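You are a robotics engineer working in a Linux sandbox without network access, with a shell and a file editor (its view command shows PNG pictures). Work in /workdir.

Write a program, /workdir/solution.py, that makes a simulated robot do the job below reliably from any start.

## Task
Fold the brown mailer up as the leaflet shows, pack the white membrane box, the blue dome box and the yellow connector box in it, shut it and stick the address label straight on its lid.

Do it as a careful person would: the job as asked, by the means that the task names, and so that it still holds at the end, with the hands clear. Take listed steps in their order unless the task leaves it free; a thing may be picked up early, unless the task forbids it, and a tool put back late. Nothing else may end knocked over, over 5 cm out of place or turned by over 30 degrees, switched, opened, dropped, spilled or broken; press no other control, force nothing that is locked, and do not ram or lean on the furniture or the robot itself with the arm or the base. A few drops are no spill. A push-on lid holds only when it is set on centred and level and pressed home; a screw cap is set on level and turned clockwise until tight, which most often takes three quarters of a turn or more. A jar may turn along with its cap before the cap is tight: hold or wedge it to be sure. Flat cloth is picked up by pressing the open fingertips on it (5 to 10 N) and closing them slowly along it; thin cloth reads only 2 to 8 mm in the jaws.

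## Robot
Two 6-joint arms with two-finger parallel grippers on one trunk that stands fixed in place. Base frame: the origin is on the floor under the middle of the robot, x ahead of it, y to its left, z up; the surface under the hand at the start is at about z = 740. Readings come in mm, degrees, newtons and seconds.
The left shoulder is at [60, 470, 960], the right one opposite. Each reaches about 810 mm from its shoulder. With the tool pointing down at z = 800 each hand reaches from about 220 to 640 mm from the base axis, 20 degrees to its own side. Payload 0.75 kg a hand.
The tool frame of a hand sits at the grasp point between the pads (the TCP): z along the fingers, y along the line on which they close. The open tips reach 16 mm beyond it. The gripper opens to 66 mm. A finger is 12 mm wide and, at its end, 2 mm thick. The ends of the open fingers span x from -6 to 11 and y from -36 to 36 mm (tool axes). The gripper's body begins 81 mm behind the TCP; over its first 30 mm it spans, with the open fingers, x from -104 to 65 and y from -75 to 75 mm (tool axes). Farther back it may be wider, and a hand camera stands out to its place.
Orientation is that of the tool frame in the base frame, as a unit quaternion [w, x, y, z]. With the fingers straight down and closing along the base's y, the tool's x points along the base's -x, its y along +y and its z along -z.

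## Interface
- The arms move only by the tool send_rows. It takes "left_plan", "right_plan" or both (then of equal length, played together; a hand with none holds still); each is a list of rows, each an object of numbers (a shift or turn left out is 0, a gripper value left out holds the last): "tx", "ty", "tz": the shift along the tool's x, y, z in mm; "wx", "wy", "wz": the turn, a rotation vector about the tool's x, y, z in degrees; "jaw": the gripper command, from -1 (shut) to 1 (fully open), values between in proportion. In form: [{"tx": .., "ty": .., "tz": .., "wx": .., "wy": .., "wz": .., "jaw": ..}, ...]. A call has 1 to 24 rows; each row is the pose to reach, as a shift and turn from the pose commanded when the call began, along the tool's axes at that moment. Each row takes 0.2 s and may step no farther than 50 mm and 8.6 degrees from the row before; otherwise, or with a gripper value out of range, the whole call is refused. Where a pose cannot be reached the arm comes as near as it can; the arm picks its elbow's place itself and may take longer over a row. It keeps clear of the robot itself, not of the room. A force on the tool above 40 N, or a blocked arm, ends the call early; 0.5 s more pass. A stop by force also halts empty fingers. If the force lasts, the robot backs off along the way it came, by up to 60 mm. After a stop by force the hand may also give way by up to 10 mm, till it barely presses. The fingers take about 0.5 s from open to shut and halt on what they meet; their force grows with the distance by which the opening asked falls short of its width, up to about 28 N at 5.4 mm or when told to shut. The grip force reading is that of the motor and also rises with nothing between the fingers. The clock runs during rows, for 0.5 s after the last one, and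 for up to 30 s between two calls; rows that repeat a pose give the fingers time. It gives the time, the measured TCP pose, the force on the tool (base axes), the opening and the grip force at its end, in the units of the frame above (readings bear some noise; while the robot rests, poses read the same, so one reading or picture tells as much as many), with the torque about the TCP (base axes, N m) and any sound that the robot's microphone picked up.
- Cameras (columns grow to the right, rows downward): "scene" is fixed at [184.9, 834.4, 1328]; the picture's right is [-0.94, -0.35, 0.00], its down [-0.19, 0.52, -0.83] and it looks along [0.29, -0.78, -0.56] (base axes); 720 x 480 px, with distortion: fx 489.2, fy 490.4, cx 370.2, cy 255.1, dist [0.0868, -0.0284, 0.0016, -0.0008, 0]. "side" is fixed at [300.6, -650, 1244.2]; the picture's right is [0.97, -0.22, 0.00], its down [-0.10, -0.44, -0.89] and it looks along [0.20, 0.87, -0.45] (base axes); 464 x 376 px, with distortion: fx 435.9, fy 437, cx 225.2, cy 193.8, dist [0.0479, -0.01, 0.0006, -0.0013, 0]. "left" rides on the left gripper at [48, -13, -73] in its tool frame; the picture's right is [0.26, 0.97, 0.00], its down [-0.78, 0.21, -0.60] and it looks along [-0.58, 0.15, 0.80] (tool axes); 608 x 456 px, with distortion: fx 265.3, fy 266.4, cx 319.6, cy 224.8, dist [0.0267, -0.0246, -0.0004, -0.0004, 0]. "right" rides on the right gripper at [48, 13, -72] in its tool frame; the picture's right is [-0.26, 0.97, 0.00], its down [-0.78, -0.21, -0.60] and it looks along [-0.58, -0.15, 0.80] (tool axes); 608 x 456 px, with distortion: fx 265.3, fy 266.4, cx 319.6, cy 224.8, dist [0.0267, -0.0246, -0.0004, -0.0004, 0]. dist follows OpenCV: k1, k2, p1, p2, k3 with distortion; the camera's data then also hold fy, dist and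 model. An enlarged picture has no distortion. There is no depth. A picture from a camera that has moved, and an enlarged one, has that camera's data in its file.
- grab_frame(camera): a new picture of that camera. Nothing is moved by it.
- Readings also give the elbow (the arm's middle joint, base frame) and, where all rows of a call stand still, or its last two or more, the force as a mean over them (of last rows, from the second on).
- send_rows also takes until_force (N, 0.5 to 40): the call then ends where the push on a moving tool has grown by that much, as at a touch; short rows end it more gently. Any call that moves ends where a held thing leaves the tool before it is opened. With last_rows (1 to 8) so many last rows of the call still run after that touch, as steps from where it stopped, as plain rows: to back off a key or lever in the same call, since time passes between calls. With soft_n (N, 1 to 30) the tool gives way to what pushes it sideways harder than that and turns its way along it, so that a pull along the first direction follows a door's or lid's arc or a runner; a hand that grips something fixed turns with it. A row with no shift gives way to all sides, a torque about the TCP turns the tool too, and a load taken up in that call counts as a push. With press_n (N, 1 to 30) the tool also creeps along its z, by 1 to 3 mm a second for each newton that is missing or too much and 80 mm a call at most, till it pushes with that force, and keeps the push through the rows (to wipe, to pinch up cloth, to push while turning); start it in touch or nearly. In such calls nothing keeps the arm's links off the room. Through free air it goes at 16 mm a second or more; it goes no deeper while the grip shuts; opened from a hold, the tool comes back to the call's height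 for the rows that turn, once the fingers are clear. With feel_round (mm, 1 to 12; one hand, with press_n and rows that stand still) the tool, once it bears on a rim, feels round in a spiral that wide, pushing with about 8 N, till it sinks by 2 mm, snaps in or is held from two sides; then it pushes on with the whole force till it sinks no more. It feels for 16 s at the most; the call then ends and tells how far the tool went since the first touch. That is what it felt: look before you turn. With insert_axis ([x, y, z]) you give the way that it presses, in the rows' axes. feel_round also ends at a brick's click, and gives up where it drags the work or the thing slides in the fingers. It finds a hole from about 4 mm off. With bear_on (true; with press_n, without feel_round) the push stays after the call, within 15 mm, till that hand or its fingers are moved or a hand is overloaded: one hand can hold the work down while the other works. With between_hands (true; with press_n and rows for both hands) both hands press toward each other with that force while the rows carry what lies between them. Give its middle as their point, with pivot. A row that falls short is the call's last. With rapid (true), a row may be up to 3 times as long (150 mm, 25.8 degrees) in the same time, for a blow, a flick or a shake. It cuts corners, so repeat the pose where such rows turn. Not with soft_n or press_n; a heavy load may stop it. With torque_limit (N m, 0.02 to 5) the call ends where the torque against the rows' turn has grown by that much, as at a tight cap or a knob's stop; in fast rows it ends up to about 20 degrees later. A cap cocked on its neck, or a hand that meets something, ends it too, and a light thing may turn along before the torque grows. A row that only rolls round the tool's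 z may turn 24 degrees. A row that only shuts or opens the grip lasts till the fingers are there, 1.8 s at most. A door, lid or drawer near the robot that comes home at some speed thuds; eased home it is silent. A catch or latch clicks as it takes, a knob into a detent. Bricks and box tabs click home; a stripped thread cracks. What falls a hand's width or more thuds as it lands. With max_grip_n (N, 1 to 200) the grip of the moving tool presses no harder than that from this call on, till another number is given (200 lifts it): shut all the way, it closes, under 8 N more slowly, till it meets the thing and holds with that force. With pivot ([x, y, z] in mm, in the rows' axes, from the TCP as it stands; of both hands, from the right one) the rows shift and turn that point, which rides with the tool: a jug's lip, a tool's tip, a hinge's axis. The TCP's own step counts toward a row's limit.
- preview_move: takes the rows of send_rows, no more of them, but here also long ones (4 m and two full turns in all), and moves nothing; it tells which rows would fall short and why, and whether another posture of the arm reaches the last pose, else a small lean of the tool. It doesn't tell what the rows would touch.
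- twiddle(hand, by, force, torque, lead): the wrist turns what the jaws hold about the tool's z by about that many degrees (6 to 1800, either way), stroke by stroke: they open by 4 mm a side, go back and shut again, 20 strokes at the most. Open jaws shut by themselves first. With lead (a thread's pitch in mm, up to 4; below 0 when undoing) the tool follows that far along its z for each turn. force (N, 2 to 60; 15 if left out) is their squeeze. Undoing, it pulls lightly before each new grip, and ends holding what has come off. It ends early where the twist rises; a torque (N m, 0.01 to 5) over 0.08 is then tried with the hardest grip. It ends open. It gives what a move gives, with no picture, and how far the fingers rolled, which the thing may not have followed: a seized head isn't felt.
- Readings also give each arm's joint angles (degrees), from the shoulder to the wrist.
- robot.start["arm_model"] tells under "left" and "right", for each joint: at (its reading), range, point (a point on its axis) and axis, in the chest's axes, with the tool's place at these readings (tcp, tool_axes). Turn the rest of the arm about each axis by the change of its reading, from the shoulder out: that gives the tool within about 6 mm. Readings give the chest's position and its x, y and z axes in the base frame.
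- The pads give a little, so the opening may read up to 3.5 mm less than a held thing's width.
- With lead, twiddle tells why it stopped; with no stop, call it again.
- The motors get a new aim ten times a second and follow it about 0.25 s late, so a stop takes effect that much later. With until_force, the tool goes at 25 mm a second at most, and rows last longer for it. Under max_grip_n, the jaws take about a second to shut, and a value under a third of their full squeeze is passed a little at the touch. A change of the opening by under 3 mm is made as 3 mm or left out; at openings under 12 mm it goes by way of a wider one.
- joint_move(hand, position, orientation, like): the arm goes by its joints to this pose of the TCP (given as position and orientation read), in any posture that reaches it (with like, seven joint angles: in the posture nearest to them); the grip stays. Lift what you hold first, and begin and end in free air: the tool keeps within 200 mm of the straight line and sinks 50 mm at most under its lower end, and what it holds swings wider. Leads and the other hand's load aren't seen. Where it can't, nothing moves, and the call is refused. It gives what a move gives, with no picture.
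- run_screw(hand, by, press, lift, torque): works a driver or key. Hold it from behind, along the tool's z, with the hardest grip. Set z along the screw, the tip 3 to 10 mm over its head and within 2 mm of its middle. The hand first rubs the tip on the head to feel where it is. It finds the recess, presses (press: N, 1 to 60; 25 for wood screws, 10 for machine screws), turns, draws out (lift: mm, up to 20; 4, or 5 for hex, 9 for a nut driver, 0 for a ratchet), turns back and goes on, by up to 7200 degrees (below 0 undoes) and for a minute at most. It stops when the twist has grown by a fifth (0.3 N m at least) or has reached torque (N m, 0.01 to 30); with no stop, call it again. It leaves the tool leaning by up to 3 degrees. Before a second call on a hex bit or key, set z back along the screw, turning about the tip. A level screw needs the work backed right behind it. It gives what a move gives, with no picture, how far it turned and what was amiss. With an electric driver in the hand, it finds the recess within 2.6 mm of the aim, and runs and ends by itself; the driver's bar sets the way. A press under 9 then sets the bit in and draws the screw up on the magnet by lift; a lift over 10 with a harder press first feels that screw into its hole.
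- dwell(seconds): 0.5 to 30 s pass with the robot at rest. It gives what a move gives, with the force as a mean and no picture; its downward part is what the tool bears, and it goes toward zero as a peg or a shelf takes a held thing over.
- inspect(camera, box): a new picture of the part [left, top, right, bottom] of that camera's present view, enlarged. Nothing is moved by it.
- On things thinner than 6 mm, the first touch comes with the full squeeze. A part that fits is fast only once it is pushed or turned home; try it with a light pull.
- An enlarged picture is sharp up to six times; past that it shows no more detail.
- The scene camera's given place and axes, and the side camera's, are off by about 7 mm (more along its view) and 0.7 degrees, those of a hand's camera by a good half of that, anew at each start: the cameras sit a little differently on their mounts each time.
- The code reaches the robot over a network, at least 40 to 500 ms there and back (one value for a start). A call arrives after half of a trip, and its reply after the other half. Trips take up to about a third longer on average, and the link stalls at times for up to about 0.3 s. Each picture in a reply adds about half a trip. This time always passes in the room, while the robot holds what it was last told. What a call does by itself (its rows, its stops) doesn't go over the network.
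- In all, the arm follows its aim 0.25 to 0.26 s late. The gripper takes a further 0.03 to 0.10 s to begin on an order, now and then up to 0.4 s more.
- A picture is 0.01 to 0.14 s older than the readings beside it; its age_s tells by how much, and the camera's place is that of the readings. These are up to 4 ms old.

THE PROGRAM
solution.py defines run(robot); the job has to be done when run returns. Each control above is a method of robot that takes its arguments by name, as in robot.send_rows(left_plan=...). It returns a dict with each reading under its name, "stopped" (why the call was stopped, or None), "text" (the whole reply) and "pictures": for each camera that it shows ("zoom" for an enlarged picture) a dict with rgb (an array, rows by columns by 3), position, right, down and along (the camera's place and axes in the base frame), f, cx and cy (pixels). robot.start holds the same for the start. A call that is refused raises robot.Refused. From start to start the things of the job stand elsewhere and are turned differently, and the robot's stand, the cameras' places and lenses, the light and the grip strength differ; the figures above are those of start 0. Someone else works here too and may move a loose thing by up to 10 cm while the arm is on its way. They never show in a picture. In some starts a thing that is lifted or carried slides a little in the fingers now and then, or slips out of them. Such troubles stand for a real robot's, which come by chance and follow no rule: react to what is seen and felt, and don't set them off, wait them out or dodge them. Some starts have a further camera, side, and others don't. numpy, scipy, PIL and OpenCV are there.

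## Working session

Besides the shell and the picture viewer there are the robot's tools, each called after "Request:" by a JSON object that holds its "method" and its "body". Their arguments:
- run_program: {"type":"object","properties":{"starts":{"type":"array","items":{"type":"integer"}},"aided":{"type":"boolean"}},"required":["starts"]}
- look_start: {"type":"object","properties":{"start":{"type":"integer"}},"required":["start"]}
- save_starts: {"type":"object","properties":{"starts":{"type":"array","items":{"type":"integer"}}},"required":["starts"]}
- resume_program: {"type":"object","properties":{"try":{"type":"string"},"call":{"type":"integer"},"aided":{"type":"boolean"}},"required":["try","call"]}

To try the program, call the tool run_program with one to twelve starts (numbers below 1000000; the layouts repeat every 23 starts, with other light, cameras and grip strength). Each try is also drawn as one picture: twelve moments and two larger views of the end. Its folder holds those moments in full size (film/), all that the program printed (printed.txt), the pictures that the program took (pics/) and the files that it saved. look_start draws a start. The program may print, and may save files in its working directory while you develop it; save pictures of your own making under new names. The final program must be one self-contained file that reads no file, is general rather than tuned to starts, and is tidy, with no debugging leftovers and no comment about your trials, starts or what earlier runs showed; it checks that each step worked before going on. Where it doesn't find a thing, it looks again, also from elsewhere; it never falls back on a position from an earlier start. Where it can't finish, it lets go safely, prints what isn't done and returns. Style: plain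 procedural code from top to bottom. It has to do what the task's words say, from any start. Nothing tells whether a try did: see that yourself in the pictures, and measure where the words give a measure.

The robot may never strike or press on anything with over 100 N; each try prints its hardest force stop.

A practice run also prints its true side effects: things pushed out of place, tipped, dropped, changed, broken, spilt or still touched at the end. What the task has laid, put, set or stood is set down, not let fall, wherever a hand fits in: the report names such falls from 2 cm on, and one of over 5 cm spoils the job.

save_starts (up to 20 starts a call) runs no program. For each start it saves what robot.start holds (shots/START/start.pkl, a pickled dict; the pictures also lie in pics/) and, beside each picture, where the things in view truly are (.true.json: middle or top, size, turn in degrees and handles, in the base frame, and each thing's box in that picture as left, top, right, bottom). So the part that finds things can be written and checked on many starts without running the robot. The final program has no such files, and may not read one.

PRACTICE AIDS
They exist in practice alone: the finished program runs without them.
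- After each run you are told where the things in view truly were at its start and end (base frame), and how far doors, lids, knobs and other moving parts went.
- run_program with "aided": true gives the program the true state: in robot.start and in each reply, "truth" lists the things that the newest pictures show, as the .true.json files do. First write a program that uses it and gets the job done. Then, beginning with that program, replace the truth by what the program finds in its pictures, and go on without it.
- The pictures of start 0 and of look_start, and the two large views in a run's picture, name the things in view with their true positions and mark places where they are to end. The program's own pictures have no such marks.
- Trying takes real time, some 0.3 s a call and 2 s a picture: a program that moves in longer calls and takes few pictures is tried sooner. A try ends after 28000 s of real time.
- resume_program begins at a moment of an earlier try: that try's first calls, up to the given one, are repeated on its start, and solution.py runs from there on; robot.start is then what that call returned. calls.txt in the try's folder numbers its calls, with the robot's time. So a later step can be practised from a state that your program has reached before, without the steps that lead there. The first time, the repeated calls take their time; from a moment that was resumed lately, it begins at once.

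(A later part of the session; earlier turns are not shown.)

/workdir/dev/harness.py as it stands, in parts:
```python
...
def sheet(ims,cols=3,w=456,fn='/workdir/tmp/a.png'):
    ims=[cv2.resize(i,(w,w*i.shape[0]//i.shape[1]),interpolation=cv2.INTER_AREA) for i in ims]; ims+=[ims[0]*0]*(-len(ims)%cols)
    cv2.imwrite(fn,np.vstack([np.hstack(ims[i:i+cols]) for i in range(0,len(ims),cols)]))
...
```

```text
truly, at the end (base frame, mm): brown mailer middle [341.0, -102.0, 741.0], turned -82.0 degrees; white membrane box middle [430.0, 299.0, 748.0], turned 58.0 degrees; brown mailer inside top [345.0, -102.0, 743.0], turned -82.0 degrees; blue dome box middle [376.0, 180.0, 748.0], turned -138.0 degrees; yellow connector box middle [440.0, 86.0, 748.0], turned 51.0 degrees; address label middle [373.0, 79.0, 827.0], turned -80.0 degrees; brown mailer left wall top middle [321.0, 42.0, 741.0], turned to 0.0 degrees (shut 90.0, open 0.0); brown mailer left back ear middle [397.0, 17.0, 741.0], turned to 0.0 degrees (shut 90.0, open 0.0); brown mailer left outer wall middle [325.0, 15.0, 741.0], turned to -0.0 degrees (shut 90.0, open 0.0); brown mailer left inner wall middle [317.0, 69.0, 741.0], turned to 0.0 degrees (shut 90.0, open 0.0); brown mailer left lid wing middle [471.0, 16.0, 741.0], turned to 0.0 degrees (shut 90.0, open 0.0); brown mailer left front ear middle [255.0, -2.0, 741.0], turned to -0.0 degrees (shut 90.0, open 0.0); brown mailer back wall middle [413.0, -92.0, 741.0], turned to -0.0 degrees (shut 90.0, open 0.0); brown mailer lid middle [484.0, -82.0, 741.0], turned to -0.0 degrees (shut 90.0, open 0.0); brown mailer front wall middle [269.0, -112.0, 741.0], turned to 0.0 degrees (shut 90.0, open 0.0); brown mailer tuck flap middle [551.0, -73.0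, 741.0], turned to -0.0 degrees (shut 90.0, open 0.0)
truly, parts that move: brown mailer right back ear turns from 90 (shut) to 0 (open) degrees: 0 at the start, 0 to 0 on the way, 0 at the end; brown mailer right outer wall turns from 90 (shut) to 0 (open) degrees: -0 at the start, -0 to -0 on the way, -0 at the end; brown mailer right wall top turns from 90 (shut) to 0 (open) degrees: 0 at the start, 0 to 0 on the way, 0 at the end; brown mailer right inner wall turns from 90 (shut) to 0 (open) degrees: 0 at the start, 0 to 0 on the way, 0 at the end; brown mailer right lid wing turns from 90 (shut) to 0 (open) degrees: 0 at the start, 0 to 0 on the way, 0 at the end; brown mailer right front ear turns from 90 (shut) to 0 (open) degrees: -0 at the start, -0 to -0 on the way, -0 at the end; brown mailer back wall turns from 90 (shut) to 0 (open) degrees: -0 at the start, -0 to -0 on the way, -0 at the end; brown mailer left inner wall turns from 90 (shut) to 0 (open) degrees: 0 at the start, 0 to 0 on the way, 0 at the end

start 2006: the program ran to its end; ended at 64 s after 66 calls; force stops 0; side effects: pk label is still touched; picture: runs/118_start2006/film.png
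truly, at the start (base frame, mm): brown mailer middle [359.0, 18.0, 741.0], turned -29.0 degrees; white membrane box middle [436.0, 323.0, 748.0], turned -113.0 degrees; brown mailer inside top [360.0, 22.0, 743.0], turned -29.0 degrees; blue dome box middle [332.0, 265.0, 748.0], turned -175.0 degrees; yellow connector box middle [590.0, 255.0, 748.0], turned -39.0 degrees; address label middle [427.0, -260.0, 815.0], turned -81.0 degrees; brown mailer left lid wing middle [342.0, 193.0, 741.0], turned to 0.0 degrees (shut 90.0, open 0.0); brown mailer front wall middle [323.0, -45.0, 741.0], turned to 0.0 degrees (shut 90.0, open 0.0); brown mailer left front ear middle [227.0, 9.0, 741.0], turned to -0.0 degrees (shut 90.0, open 0.0); brown mailer left back ear middle [297.0, 134.0, 741.0], turned to 0.0 degrees (shut 90.0, open 0.0); brown mailer tuck flap middle [462.0, 204.0, 741.0], turned to -0.0 degrees (shut 90.0, open 0.0); brown mailer lid middle [429.0, 145.0, 741.0], turned to -0.0 degrees (shut 90.0, open 0.0); brown mailer left outer wall middle [255.0, 75.0, 741.0], turned to -0.0 degrees (shut 90.0, open 0.0); brown mailer right front ear middle [421.0, -98.0, 741.0], turned to -0.0 degrees (shut 90.0, open 0.0); brown mailer left wall top middle [231.0, 89.0, 741.0], turned to -0.0 degrees (shut 90.0, open 0.0); brown mailer back wall middle [394.0, 82.0, 741.0], turned to -0.0 degrees (shut 90.0, open 0.0)
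truly, at the end (base frame, mm): brown mailer middle [359.0, 18.0, 741.0], turned -29.0 degrees; white membrane box middle [436.0, 323.0, 748.0], turned -113.0 degrees; brown mailer inside top [360.0, 22.0, 743.0], turned -29.0 degrees; blue dome box middle [332.0, 265.0, 748.0], turned -175.0 degrees; yellow connector box middle [590.0, 255.0, 748.0], turned -39.0 degrees; address label middle [381.0, 78.0, 827.0], turned -79.0 degrees; brown mailer back wall middle [394.0, 82.0, 741.0], turned to -0.0 degrees (shut 90.0, open 0.0); brown mailer front wall middle [323.0, -45.0, 741.0], turned to 0.0 degrees (shut 90.0, open 0.0); brown mailer left outer wall middle [255.0, 75.0, 741.0], turned to -0.0 degrees (shut 90.0, open 0.0); brown mailer left back ear middle [297.0, 134.0, 741.0], turned to 0.0 degrees (shut 90.0, open 0.0); brown mailer right outer wall middle [462.0, -39.0, 741.0], turned to -0.0 degrees (shut 90.0, open 0.0); brown mailer lid middle [429.0, 145.0, 741.0], turned to -0.0 degrees (shut 90.0, open 0.0); brown mailer right back ear middle [490.0, 27.0, 741.0], turned to 0.0 degrees (shut 90.0, open 0.0); brown mailer left lid wing middle [342.0, 193.0, 741.0], turned to 0.0 degrees (shut 90.0, open 0.0); brown mailer left front ear middle [227.0, 9.0, 741.0], turned to -0.0 degrees (shut 90.0, open 0.0); brown mailer left wall top middle [231.0, 89.0, 741.0], turned to -0.0 degrees (shut 90.0, open 0.0)
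truly, parts that move: brown mailer left lid wing turns from 90 (shut) to 0 (open) degrees: 0 at the start, 0 to 0 on the way, 0 at the end; brown mailer front wall turns from 90 (shut) to 0 (open) degrees: 0 at the start, 0 to 0 on the way, 0 at the end; brown mailer left front ear turns from 90 (shut) to 0 (open) degrees: -0 at the start, -0 to -0 on the way, -0 at the end; brown mailer left back ear turns from 90 (shut) to 0 (open) degrees: 0 at the start, 0 to 0 on the way, 0 at the end; brown mailer tuck flap turns from 90 (shut) to 0 (open) degrees: -0 at the start, -0 to -0 on the way, -0 at the end; brown mailer lid turns from 90 (shut) to 0 (open) degrees: -0 at the start, -0 to -0 on the way, -0 at the end; brown mailer left outer wall turns from 90 (shut) to 0 (open) degrees: -0 at the start, -0 to -0 on the way, -0 at the end; brown mailer right front ear turns from 90 (shut) to 0 (open) degrees: -0 at the start, -0 to -0 on the way, -0 at the end

start 2007: the program ran to its end; ended at 69 s after 66 calls; force stops 0; side effects: pk label is still touched; picture: runs/118_start2007/film.png
truly, at the start (base frame, mm): brown mailer middle [505.0, -50.0, 741.0], turned 130.0 degrees; white membrane box middle [348.0, 314.0, 748.0], turned 61.0 degrees; brown mailer inside top [502.0, -52.0, 743.0], turned 130.0 degrees; blue dome box middle [346.0, 199.0, 748.0], turned 46.0 degrees; yellow connector box middle [452.0, 206.0, 748.0], turned 11.0 degrees; address label middle [396.0, -384.0, 815.0], turned -73.0 degrees; brown mailer right inner wall middle [394.0, 83.0, 741.0], turned to 0.0 degrees (shut 90.0, open 0.0); brown mailer right wall top middle [412.0, 63.0, 741.0], turned to 0.0 degrees (shut 90.0, open 0.0); brown mailer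 right outer wall middle [429.0, 41.0, 741.0], turned to -0.0 degrees (shut 90.0, open 0.0); brown mailer right front ear middle [489.0, 81.0, 741.0], turned to -0.0 degrees (shut 90.0, open 0.0); brown mailer tuck flap middle [341.0, -185.0, 741.0], turned to -0.0 degrees (shut 90.0, open 0.0); brown mailer right lid wing middle [330.0, -66.0, 741.0], turned to 0.0 degrees (shut 90.0, open 0.0); brown mailer lid middle [394.0, -142.0, 741.0], turned to -0.0 degrees (shut 90.0, open 0.0); brown mailer right back ear middle [379.0, -10.0, 741.0], turned to 0.0 degrees (shut 90.0, open 0.0); brown mailer back wall middle [449.0, -96.0, 741.0], turned to -0.0 degrees (shut 90.0, open 0.0); brown mailer left lid wing middle [457.0, -219.0, 741.0], turned to 0.0 degrees (shut 90.0, open 0.0)
truly, at the end (base frame, mm): brown mailer middle [505.0, -50.0, 741.0], turned 130.0 degrees; white membrane box middle [348.0, 314.0, 748.0], turned 61.0 degrees; brown mailer inside top [502.0, -52.0, 743.0], turned 130.0 degrees; blue dome box middle [346.0, 199.0, 748.0], turned 46.0 degrees; yellow connector box middle [452.0, 206.0, 748.0], turned 11.0 degrees; address label middle [367.0, 86.0, 829.0], turned -78.0 degrees; brown mailer right inner wall middle [394.0, 83.0, 741.0], turned to 0.0 degrees (shut 90.0, open 0.0); brown mailer right wall top middle [412.0, 63.0, 741.0], turned to 0.0 degrees (shut 90.0, open 0.0); brown mailer right back ear middle [379.0, -10.0, 741.0], turned to 0.0 degrees (shut 90.0, open 0.0); brown mailer right outer wall middle [429.0, 41.0, 741.0], turned to -0.0 degrees (shut 90.0, open 0.0); brown mailer right lid wing middle [330.0, -66.0, 741.0], turned to 0.0 degrees (shut 90.0, open 0.0); brown mailer right front ear middle [489.0,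 81.0, 741.0], turned to -0.0 degrees (shut 90.0, open 0.0); brown mailer back wall middle [449.0, -96.0, 741.0], turned to -0.0 degrees (shut 90.0, open 0.0); brown mailer lid middle [394.0, -142.0, 741.0], turned to -0.0 degrees (shut 90.0, open 0.0); brown mailer front wall middle [561.0, -3.0, 741.0], turned to 0.0 degrees (shut 90.0, open 0.0); brown mailer tuck flap middle [341.0, -185.0, 741.0], turned to -0.0 degrees (shut 90.0, open 0.0)
truly, parts that move: brown mailer right inner wall turns from 90 (shut) to 0 (open) degrees: 0 at the start, 0 to 0 on the way, 0 at the end; brown mailer right wall top turns from 90 (shut) to 0 (open) degrees: 0 at the start, 0 to 0 on the way, 0 at the end; brown mailer right outer wall turns from 90 (shut) to 0 (open) degrees: -0 at the start, -0 to -0 on the way, -0 at the end; brown mailer right front ear turns from 90 (shut) to 0 (open) degrees: -0 at the start, -0 to -0 on the way, -0 at the end; brown mailer tuck flap turns from 90 (shut) to 0 (open) degrees: -0 at the start, -0 to -0 on the way, -0 at the end; brown mailer right lid wing turns from 90 (shut) to 0 (open) degrees: 0 at the start, 0 to 0 on the way, 0 at the end; brown mailer lid turns from 90 (shut) to 0 (open) degrees: -0 at the start, -0 to -0 on the way, -0 at the end; brown mailer right back ear turns from 90 (shut) to 0 (open) degrees: 0 at the start, 0 to 0 on the way, 0 at the end

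start 2009: the program ran to its end; ended at 69 s after 66 calls; force stops 0; side effects: pk label is still touched; picture: runs/118_start2009/film.png
truly, at the start (base frame, mm): brown mailer middle [361.0, 104.0, 741.0], turned -113.0 degrees; white membrane box middle [523.0, 271.0, 748.0], turned 93.0 degrees; brown mailer inside top [364.0, 103.0, 743.0], turned -113.0 degrees; blue dome box middle [382.0, 392.0, 748.0], turned 98.0 degrees; yellow connector box middle [232.0, 252.0, 748.0], turned -128.0 degrees; address label middle [423.0, -205.0, 815.0], turned -67.0 degrees; brown mailer right outer wall middle [315.0, -4.0, 741.0], turned to -0.0 degrees (shut 90.0, open 0.0); brown mailer right front ear middle [252.0, 30.0, 741.0], turned to -0.0 degrees (shut 90.0, open 0.0); brown mailer right wall top middle [304.0, -30.0, 741.0], turned to 0.0 degrees (shut 90.0, open 0.0); brown mailer right inner wall middle [294.0, -55.0, 741.0], turned to 0.0 degrees (shut 90.0, open 0.0); brown mailer right back ear middle [384.0, -25.0, 741.0], turned to 0.0 degrees (shut 90.0, open 0.0); brown mailer front wall middle [293.0, 133.0, 741.0], turned to 0.0 degrees (shut 90.0, open 0.0); brown mailer back wall middle [428.0, 76.0, 741.0], turned to -0.0 degrees (shut 90.0, open 0.0); brown mailer right lid wing middle [456.0, -43.0, 741.0], turned to 0.0 degrees (shut 90.0, open 0.0); brown mailer lid middle [494.0, 49.0, 741.0], turned to -0.0 degrees (shut 90.0, open 0.0); brown mailer left front ear middle [337.0, 234.0, 741.0], turned to -0.0 degrees (shut 90.0, open 0.0)
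truly, at the end (base frame, mm): brown mailer middle [361.0, 104.0, 741.0], turned -113.0 degrees; white membrane box middle [523.0, 271.0, 748.0], turned 93.0 degrees; brown mailer inside top [364.0, 103.0, 743.0], turned -113.0 degrees; blue dome box middle [382.0, 392.0, 748.0], turned 98.0 degrees; yellow connector box middle [232.0, 252.0, 748.0], turned -128.0 degrees; address label middle [366.0, 85.0, 828.0], turned -79.0 degrees; brown mailer right outer wall middle [315.0, -4.0, 741.0], turned to -0.0 degrees (shut 90.0, open 0.0); brown mailer right back ear middle [384.0, -25.0, 741.0], turned to 0.0 degrees (shut 90.0, open 0.0); brown mailer back wall middle [428.0, 76.0, 741.0], turned to -0.0 degrees (shut 90.0, open 0.0); brown mailer right wall top middle [304.0, -30.0, 741.0], turned to 0.0 degrees (shut 90.0, open 0.0); brown mailer right front ear middle [252.0, 30.0, 741.0], turned to -0.0 degrees (shut 90.0, open 0.0); brown mailer front wall middle [293.0, 133.0, 741.0], turned to 0.0 degrees (shut 90.0, open 0.0); brown mailer right inner wall middle [294.0, -55.0, 741.0], turned to 0.0 degrees (shut 90.0, open 0.0); brown mailer left front ear middle [337.0, 234.0, 741.0], turned to -0.0 degrees (shut 90.0, open 0.0); brown mailer right lid wing middle [456.0, -43.0, 741.0], turned to 0.0 degrees (shut 90.0, open 0.0); brown mailer left outer wall middle [406.0, 213.0, 741.0], turned to -0.0 degrees (shut 90.0, open 0.0)
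truly, parts that move: brown mailer right outer wall turns from 90 (shut) to 0 (open) degrees: -0 at the start, -0 to -0 on the way, -0 at the end; brown mailer right front ear turns from 90 (shut) to 0 (open) degrees: -0 at the start, -0 to -0 on the way, -0 at the end; brown mailer right wall top turns from 90 (shut) to 0 (open) degrees: 0 at the start, 0 to 0 on the way, 0 at the end; brown mailer right inner wall turns from 90 (shut) to 0 (open) degrees: 0 at the start, 0 to 0 on the way, 0 at the end; brown mailer right back ear turns from 90 (shut) to 0 (open) degrees: 0 at the start, 0 to 0 on the way, 0 at the end; brown mailer front wall turns from 90 (shut) to 0 (open) degrees: 0 at the start, 0 to 0 on the way, 0 at the end; brown mailer back wall turns from 90 (shut) to 0 (open) degrees: -0 at the start, -0 to -0 on the way, -0 at the end; brown mailer right lid wing turns from 90 (shut) to 0 (open) degrees: 0 at the start, 0 to 0 on the way, 0 at the end

start 2019: the program ran to its end; ended at 73 s after 66 calls; force stops 0; side effects: pk label is still touched; picture: runs/118_start2019/film.png
truly, at the start (base frame, mm): brown mailer middle [399.0, -23.0, 741.0], turned -111.0 degrees; white membrane box middle [474.0, 304.0, 748.0], turned 34.0 degrees; brown mailer inside top [402.0, -24.0, 743.0], turned -111.0 degrees; blue dome box middle [606.0, 303.0, 748.0], turned -61.0 degrees; yellow connector box middle [591.0, 102.0, 748.0], turned -124.0 degrees; address label middle [392.0, -356.0, 815.0], turned -75.0 degrees; brown mailer left front ear middle [371.0, 106.0, 741.0], turned to -0.0 degrees (shut 90.0, open 0.0); brown mailer left inner wall middle [460.0, 138.0, 741.0], turned to 0.0 degrees (shut 90.0, open 0.0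); brown mailer left wall top middle [451.0, 113.0, 741.0], turned to 0.0 degrees (shut 90.0, open 0.0); brown mailer left outer wall middle [441.0, 87.0, 741.0], turned to -0.0 degrees (shut 90.0, open 0.0); brown mailer right outer wall middle [356.0, -133.0, 741.0], turned to -0.0 degrees (shut 90.0, open 0.0); brown mailer right wall top middle [347.0, -159.0, 741.0], turned to 0.0 degrees (shut 90.0, open 0.0); brown mailer right front ear middle [292.0, -101.0, 741.0], turned to -0.0 degrees (shut 90.0, open 0.0); brown mailer right inner wall middle [337.0, -185.0, 741.0], turned to 0.0 degrees (shut 90.0, open 0.0); brown mailer right back ear middle [426.0, -152.0, 741.0], turned to 0.0 degrees (shut 90.0, open 0.0); brown mailer front wall middle [331.0, 3.0, 741.0], turned to 0.0 degrees (shut 90.0, open 0.0)
truly, at the end (base frame, mm): brown mailer middle [399.0, -23.0, 741.0], turned -111.0 degrees; white membrane box middle [474.0, 304.0, 748.0], turned 34.0 degrees; brown mailer inside top [402.0, -24.0, 743.0], turned -111.0 degrees; blue dome box middle [606.0, 303.0, 748.0], turned -61.0 degrees; yellow connector box middle [591.0, 102.0, 748.0], turned -124.0 degrees; address label middle [369.0, 86.0, 828.0], turned -79.0 degrees; brown mailer front wall middle [331.0, 3.0, 741.0], turned to 0.0 degrees (shut 90.0, open 0.0); brown mailer left front ear middle [371.0, 106.0, 741.0], turned to -0.0 degrees (shut 90.0, open 0.0); brown mailer left outer wall middle [441.0, 87.0, 741.0], turned to -0.0 degrees (shut 90.0, open 0.0); brown mailer left wall top middle [451.0, 113.0, 741.0], turned to 0.0 degrees (shut 90.0, open 0.0); brown mailer left inner wall middle [460.0, 138.0, 741.0], turned to 0.0 degrees (shut 90.0, open 0.0); brown mailer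 back wall middle [467.0, -49.0, 741.0], turned to -0.0 degrees (shut 90.0, open 0.0); brown mailer left back ear middle [505.0, 55.0, 741.0], turned to 0.0 degrees (shut 90.0, open 0.0); brown mailer right front ear middle [292.0, -101.0, 741.0], turned to -0.0 degrees (shut 90.0, open 0.0); brown mailer right outer wall middle [356.0, -133.0, 741.0], turned to -0.0 degrees (shut 90.0, open 0.0); brown mailer right wall top middle [347.0, -159.0, 741.0], turned to 0.0 degrees (shut 90.0, open 0.0)
truly, parts that move: brown mailer left front ear turns from 90 (shut) to 0 (open) degrees: -0 at the start, -0 to -0 on the way, -0 at the end; brown mailer left inner wall turns from 90 (shut) to 0 (open) degrees: 0 at the start, 0 to 0 on the way, 0 at the end; brown mailer left wall top turns from 90 (shut) to 0 (open) degrees: 0 at the start, 0 to 0 on the way, 0 at the end; brown mailer left outer wall turns from 90 (shut) to 0 (open) degrees: -0 at the start, -0 to -0 on the way, -0 at the end; brown mailer right outer wall turns from 90 (shut) to 0 (open) degrees: -0 at the start, -0 to -0 on the way, -0 at the end; brown mailer right wall top turns from 90 (shut) to 0 (open) degrees: 0 at the start, 0 to 0 on the way, 0 at the end; brown mailer right front ear turns from 90 (shut) to 0 (open) degrees: -0 at the start, -0 to -0 on the way, -0 at the end; brown mailer right inner wall turns from 90 (shut) to 0 (open) degrees: 0 at the start, 0 to 0 on the way, 0 at the end

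start 2023: the program ran to its end; ended at 87 s after 66 calls; force stops 0; side effects: pk label is still touched; picture: runs/118_start2023/film.png
truly, at the start (base frame, mm): brown mailer middle [410.0, 43.0, 741.0], turned -104.0 degrees; white membrane box middle [599.0, 172.0, 748.0], turned -39.0 degrees; brown mailer inside top [413.0, 43.0, 743.0], turned -104.0 degrees; blue dome box middle [551.0, 281.0, 748.0], turned 0.0 degrees; yellow connector box middle [419.0, 321.0, 748.0], turned -159.0 degrees; address label middle [585.0, -258.0, 815.0], turned -83.0 degrees; brown mailer right front ear middle [314.0, -47.0, 741.0], turned to -0.0 degrees (shut 90.0, open 0.0); brown mailer right outer wall middle [382.0, -71.0, 741.0], turned to -0.0 degrees (shut 90.0, open 0.0); brown mailer right wall top middle [375.0, -98.0, 741.0], turned to 0.0 degrees (shut 90.0, open 0.0); brown mailer right inner wall middle [369.0, -125.0, 741.0], turned to 0.0 degrees (shut 90.0, open 0.0); brown mailer right back ear middle [453.0, -81.0, 741.0], turned to 0.0 degrees (shut 90.0, open 0.0); brown mailer front wall middle [339.0, 60.0, 741.0], turned to 0.0 degrees (shut 90.0, open 0.0); brown mailer left front ear middle [366.0, 168.0, 741.0], turned to -0.0 degrees (shut 90.0, open 0.0); brown mailer left wall top middle [444.0, 185.0, 741.0], turned to 0.0 degrees (shut 90.0, open 0.0); brown mailer back wall middle [481.0, 26.0, 741.0], turned to -0.0 degrees (shut 90.0, open 0.0); brown mailer left outer wall middle [437.0, 158.0, 741.0], turned to -0.0 degrees (shut 90.0, open 0.0)
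truly, at the end (base frame, mm): brown mailer middle [410.0, 43.0, 741.0], turned -104.0 degrees; white membrane box middle [599.0, 172.0, 748.0], turned -39.0 degrees; brown mailer inside top [413.0, 43.0, 743.0], turned -104.0 degrees; blue dome box middle [551.0, 281.0, 748.0], turned 0.0 degrees; yellow connector box middle [419.0, 321.0, 748.0], turned -159.0 degrees; address label middle [370.0, 82.0, 826.0], turned -78.0 degrees; brown mailer front wall middle [339.0, 60.0, 741.0], turned to 0.0 degrees (shut 90.0, open 0.0); brown mailer right front ear middle [314.0, -47.0, 741.0], turned to -0.0 degrees (shut 90.0, open 0.0); brown mailer right outer wall middle [382.0, -71.0, 741.0], turned to -0.0 degrees (shut 90.0, open 0.0); brown mailer back wall middle [481.0, 26.0, 741.0], turned to -0.0 degrees (shut 90.0, open 0.0); brown mailer left front ear middle [366.0, 168.0, 741.0], turned to -0.0 degrees (shut 90.0, open 0.0); brown mailer right wall top middle [375.0, -98.0, 741.0], turned to 0.0 degrees (shut 90.0, open 0.0); brown mailer left outer wall middle [437.0, 158.0, 741.0], turned to -0.0 degrees (shut 90.0, open 0.0); brown mailer right back ear middle [453.0, -81.0, 741.0], turned to 0.0 degrees (shut 90.0, open 0.0); brown mailer left wall top middle [444.0, 185.0, 741.0], turned to 0.0 degrees (shut 90.0, open 0.0); brown mailer left inner wall middle [450.0, 212.0, 741.0], turned to 0.0 degrees (shut 90.0, open 0.0)
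truly, parts that move: brown mailer right front ear turns from 90 (shut) to 0 (open) degrees: -0 at the start, -0 to -0 on the way, -0 at the end; brown mailer right outer wall turns from 90 (shut) to 0 (open) degrees: -0 at the start, -0 to -0 on the way, -0 at the end; brown mailer right wall top turns from 90 (shut) to 0 (open) degrees: 0 at the start, 0 to 0 on the way, 0 at the end; brown mailer right inner wall turns from 90 (shut) to 0 (open) degrees: 0 at the start, 0 to 0 on the way, 0 at the end; brown mailer right back ear turns from 90 (shut) to 0 (open) degrees: 0 at the start, 0 to 0 on the way, 0 at the end; brown mailer front wall turns from 90 (shut) to 0 (open) degrees: 0 at the start, 0 to 0 on the way, 0 at the end; brown mailer left front ear turns from 90 (shut) to 0 (open) degrees: -0 at the start, -0 to -0 on the way, -0 at the end; brown mailer left wall top turns from 90 (shut) to 0 (open) degrees: 0 at the start, 0 to 0 on the way, 0 at the end

start 2016: the program ran to its end; ended at 75 s after 68 calls; force stops 0; side effects: pk label is still touched; picture: runs/118_start2016/film.png
truly, at the start (base frame, mm): brown mailer middle [420.0, 46.0, 741.0], turned -19.0 degrees; white membrane box middle [610.0, 255.0, 748.0], turned -54.0 degrees; brown mailer inside top [421.0, 49.0, 743.0], turned -19.0 degrees; blue dome box middle [304.0, 238.0, 748.0], turned -105.0 degrees; yellow connector box middle [470.0, 370.0, 748.0], turned 154.0 degrees; address label middle [297.0, -247.0, 815.0], turned -121.0 degrees; brown mailer tuck flap middle [488.0, 246.0, 741.0], turned to -0.0 degrees (shut 90.0, open 0.0); brown mailer left lid wing middle [373.0, 215.0, 741.0], turned to 0.0 degrees (shut 90.0, open 0.0);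 brown mailer lid middle [466.0, 182.0, 741.0], turned to -0.0 degrees (shut 90.0, open 0.0); brown mailer left front ear middle [292.0, 13.0, 741.0], turned to -0.0 degrees (shut 90.0, open 0.0); brown mailer front wall middle [397.0, -23.0, 741.0], turned to 0.0 degrees (shut 90.0, open 0.0); brown mailer left back ear middle [338.0, 149.0, 741.0], turned to 0.0 degrees (shut 90.0, open 0.0); brown mailer left outer wall middle [308.0, 84.0, 741.0], turned to -0.0 degrees (shut 90.0, open 0.0); brown mailer back wall middle [444.0, 115.0, 741.0], turned to -0.0 degrees (shut 90.0, open 0.0); brown mailer left wall top middle [282.0, 92.0, 741.0], turned to -0.0 degrees (shut 90.0, open 0.0); brown mailer right lid wing middle [561.0, 151.0, 741.0], turned to 0.0 degrees (shut 90.0, open 0.0)
truly, at the end (base frame, mm): brown mailer middle [420.0, 46.0, 741.0], turned -19.0 degrees; white membrane box middle [610.0, 255.0, 748.0], turned -54.0 degrees; brown mailer inside top [421.0, 49.0, 743.0], turned -19.0 degrees; blue dome box middle [304.0, 238.0, 748.0], turned -105.0 degrees; yellow connector box middle [470.0, 370.0, 748.0], turned 154.0 degrees; address label middle [372.0, 81.0, 832.0], turned -79.0 degrees; brown mailer front wall middle [397.0, -23.0, 741.0], turned to 0.0 degrees (shut 90.0, open 0.0); brown mailer left outer wall middle [308.0, 84.0, 741.0], turned to -0.0 degrees (shut 90.0, open 0.0); brown mailer left front ear middle [292.0, 13.0, 741.0], turned to -0.0 degrees (shut 90.0, open 0.0); brown mailer back wall middle [444.0, 115.0, 741.0], turned to -0.0 degrees (shut 90.0, open 0.0); brown mailer left wall top middle [282.0, 92.0, 741.0], turned to -0.0 degrees (shut 90.0, open 0.0); brown mailer left back ear middle [338.0, 149.0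, 741.0], turned to 0.0 degrees (shut 90.0, open 0.0); brown mailer left lid wing middle [373.0, 215.0, 741.0], turned to 0.0 degrees (shut 90.0, open 0.0); brown mailer left inner wall middle [256.0, 101.0, 741.0], turned to -0.0 degrees (shut 90.0, open 0.0); brown mailer right outer wall middle [532.0, 8.0, 741.0], turned to -0.0 degrees (shut 90.0, open 0.0); brown mailer lid middle [466.0, 182.0, 741.0], turned to -0.0 degrees (shut 90.0, open 0.0)
truly, parts that move: brown mailer tuck flap turns from 90 (shut) to 0 (open) degrees: -0 at the start, -0 to -0 on the way, -0 at the end; brown mailer left lid wing turns from 90 (shut) to 0 (open) degrees: 0 at the start, 0 to 0 on the way, 0 at the end; brown mailer lid turns from 90 (shut) to 0 (open) degrees: -0 at the start, -0 to -0 on the way, -0 at the end; brown mailer left front ear turns from 90 (shut) to 0 (open) degrees: -0 at the start, -0 to -0 on the way, -0 at the end; brown mailer front wall turns from 90 (shut) to 0 (open) degrees: 0 at the start, 0 to 0 on the way, 0 at the end; brown mailer left back ear turns from 90 (shut) to 0 (open) degrees: 0 at the start, 0 to 0 on the way, 0 at the end; brown mailer left outer wall turns from 90 (shut) to 0 (open) degrees: -0 at the start, -0 to -0 on the way, -0 at the end; brown mailer back wall turns from 90 (shut) to 0 (open) degrees: -0 at the start, -0 to -0 on the way, -0 at the end
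```

```bash
cd /workdir; cp dev/main114.py solution.py; for d in runs/118_*; do echo $d $(grep 'take_label.*label ok' $d/out.txt | awk '{print $(NF)}'); grep -E '^ #' $d/out.txt | sed -n 2,5p | sed 's/ #[0-9]* tip//' | tr '\n' '|'; echo; grep -E 'FIT|FAIL|TROUB' $d/out.txt | tr '\n' '|'; echo; done
```

```text
runs/118_start2001 7.1,-3.1,-0.1
 26,-14,-1 w28.3 F -2,-1,2 label -2,-7,0,0,0| 24,-11,7 w0.3 F 0,-1,-2 label -8,-15,3,22,32| 22,-19,13 w0.3 F 3,2,-3 label -9,-18,6,11,34| 15,-23,56 w0.3 F -0,0,-2 label -3,-16,34,-8,51|
FIT 0.99 (0.99) 82 -3,2,-3 turn 1,-3,-4 tip 31,-13,2|FIT 0.95 (0.95) 125 -3,2,-1 turn -2,-4,-5 tip 31,-13,-1|
runs/118_start2002 1.8,1.8,0.2
 24,-13,-1 w28.2 F -2,-1,2 label 2,-2,0,-0,0| 25,-11,9 w0.3 F -0,1,-1 label -3,-8,7,17,21| 22,-19,13 w0.3 F 3,-0,-3 label -3,-9,10,1,7| 14,-25,53 w0.3 F 3,0,-3 label -2,-14,32,-4,52|
FIT 0.99 (0.99) 80 1,0,-2 turn 0,-2,-2 tip 26,-13,2|FIT 0.86 (0.85) 113 1,0,-0 turn -2,-5,-3 tip 27,-12,-2|
runs/118_start2003 1.2,1.8,0.7
 25,-15,-1 w28.4 F -2,-0,2 label 2,-1,0,-1,0| 24,-12,7 w0.1 F 0,-0,-2 label -2,-7,8,14,15| 22,-18,15 w0.1 F 2,-2,-3 label -4,-11,11,8,27| 15,-24,55 w0.1 F 3,-0,-2 label 1,-12,36,-2,51|
FIT 0.97 (0.97) 69 2,1,-1 turn -1,-4,0 tip 25,-14,-1|FIT 0.72 (0.69) 87 2,0,-1 turn -3,-4,0 tip 25,-14,-1|
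runs/118_start2004 -2.2,5.7,0.2
 26,-14,-2 w28.1 F -2,-1,2 label 5,3,0,-0,0| 21,-12,9 w0.0 F 1,-0,-2 label 2,3,10,4,11| 23,-18,13 w0.0 F 4,0,-2 label 4,-5,11,6,23| 15,-23,55 w0.0 F 0,0,-3 label 7,-5,36,-5,51|
FIT 0.99 (0.99) 79 7,3,-5 turn -2,-3,-3 tip 21,-16,3|FIT 0.93 (0.93) 116 6,3,-2 turn -5,-4,-3 tip 22,-15,-1|
runs/118_start2006 -7.4,2.2,0.4
 26,-14,-1 w28.2 F -3,-1,1 label 3,7,0,-0,0| 23,-12,9 w0.0 F -1,-0,0 label 0,5,10,6,5| 22,-18,15 w0.0 F 2,-0,-4 label -1,-1,12,6,19| 15,-26,54 w0.0 F 1,-1,-3 label 3,-6,34,1,51|
FIT 0.98 (0.98) 55 4,3,-7 turn -3,-5,1 tip 23,-17,4|FIT 0.97 (0.97) 99 3,3,-1 turn -3,-3,1 tip 24,-17,-1|
runs/118_start2007 0.7,-1.7,-0.8
 24,-14,-0 w28.2 F -3,1,2 label -2,-0,0,1,0| 23,-12,9 w0.3 F -4,1,3 label -6,-0,10,1,0| 21,-19,15 w0.3 F 3,-1,-3 label -7,-7,13,1,15| 13,-25,56 w0.3 F 2,0,-2 label -7,-13,36,1,51|
FIT 0.99 (0.99) 80 1,-2,-1 turn 2,-2,0 tip 26,-12,0|FIT 0.89 (0.89) 118 1,-2,1 turn -0,-5,-0 tip 26,-11,-3|
runs/118_start2009 3.5,-1.0,0.0
 25,-13,-1 w28.5 F -2,-1,1 label -2,-3,0,-0,0| 22,-13,11 w0.4 F 0,1,5 label -6,-2,10,-0,0| 22,-18,14 w0.4 F 3,0,-2 label -8,-10,11,4,11| 16,-24,54 w0.4 F 2,1,-3 label -5,-14,33,-0,51|
FIT 0.99 (0.99) 81 1,1,-4 turn 0,-2,1 tip 26,-15,3|FIT 0.84 (0.84) 108 0,1,-0 turn -2,-3,0 tip 27,-14,-2|
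runs/118_start2016 0.3,0.8,-0.1
 24,-12,-1 w27.5 F -2,-2,1 label 1,0,0,0,0| 21,-14,10 w0.3 F -0,1,0 label -3,-2,11,1,1| 20,-15,17 w0.3 F 1,1,-2 label -4,-4,14,0,17| 13,-23,58 w0.3 F 1,1,-3 label 0,-11,37,-1,58|
FIT 0.99 (0.99) 77 3,-1,-1 turn 2,-1,0 tip 24,-12,1|FIT 0.80 (0.80) 86 3,-1,1 turn -0,-1,0 tip 24,-12,-1|
runs/118_start2019 -3.8,-5.1,-1.1
 25,-13,-1 w28.0 F -2,0,2 label -4,5,0,1,0| 24,-12,9 w0.1 F 0,-0,-2 label -7,6,10,0,0| 20,-19,15 w0.1 F 2,-0,-2 label -10,-3,13,2,15| 14,-25,55 w0.1 F 2,-0,-3 label -7,-8,36,0,52|
FIT 0.99 (0.99) 77 1,-1,-0 turn 1,-1,-0 tip 26,-13,0|FIT 0.84 (0.84) 107 1,-1,-0 turn -2,-5,-1 tip 26,-12,-2|
runs/118_start2023 -0.1,1.2,-0.6
 26,-13,0 w27.8 F -3,-1,1 label 1,0,0,1,0| 22,-12,12 w0.3 F 1,1,0 label -4,1,10,1,1| 23,-19,12 w0.3 F 4,0,-3 label -3,-8,10,1,0| 15,-25,52 w0.3 F 5,1,-3 label -1,-13,30,1,51|
FIT 0.99 (0.99) 79 2,-3,-3 turn 0,-2,1 tip 25,-11,3|FIT 0.88 (0.88) 116 1,-3,0 turn -2,-5,-0 tip 26,-10,-2|
runs/118_start2027 -3.0,3.7,0.3
 25,-13,-1 w28.3 F -3,-1,1 label 3,4,0,-0,0| 23,-12,8 w0.0 F 3,1,-1 label 0,3,10,5,7| 23,-18,13 w0.0 F 3,0,-3 label 1,-5,12,6,19| 15,-23,55 w0.0 F -0,-1,-2 label 3,-7,36,-0,51|
FIT 0.99 (0.99) 80 3,0,-4 turn -2,-4,1 tip 24,-14,2|FIT 0.97 (0.97) 124 2,1,-2 turn -3,-4,1 tip 25,-14,-0|
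runs/118_start72 -2.4,4.4,0.4
 26,-14,-2 w27.8 F -2,-0,2 label 4,3,0,-0,0| 24,-13,4 w0.0 F -0,-1,-2 label -2,-5,-5,23,50| 23,-18,13 w0.0 F 3,0,-4 label -1,-6,8,11,31| 15,-23,55 w0.0 F 1,-0,-1 label 4,-2,35,-7,52|
FIT 0.99 (0.99) 71 2,5,-2 turn -2,-2,-4 tip 26,-16,0|FIT 0.82 (0.82) 98 1,4,-1 turn -6,-4,-4 tip 27,-16,-2|
```

```bash
cd /workdir; grep -E '^ #' runs/118_start72/out.txt | cut -c1-20; cat > tmp/v.py <<'E'
from harness import *
ims=[]
for d in sys.argv[1:]:
    ns=[int(l.split()[0][1:]) for l in open(f'/workdir/runs/{d}/out.txt') if l.startswith(' #')][1:5]
    ims+=[cv2.imread(f'/workdir/runs/{d}/v{n:03d}.png')[40:280,160:480] for n in ns]
sheet(ims,4,340)
E
dev/py /workdir/tmp/v.py 118_start72 118_start2007 118_start2001
```

```text
 #52 tip 39,-31,9 w2
 #54 tip 26,-14,-2 w
 #56 tip 24,-13,4 w0
 #58 tip 23,-18,13 w
 #60 tip 15,-23,55 w
```

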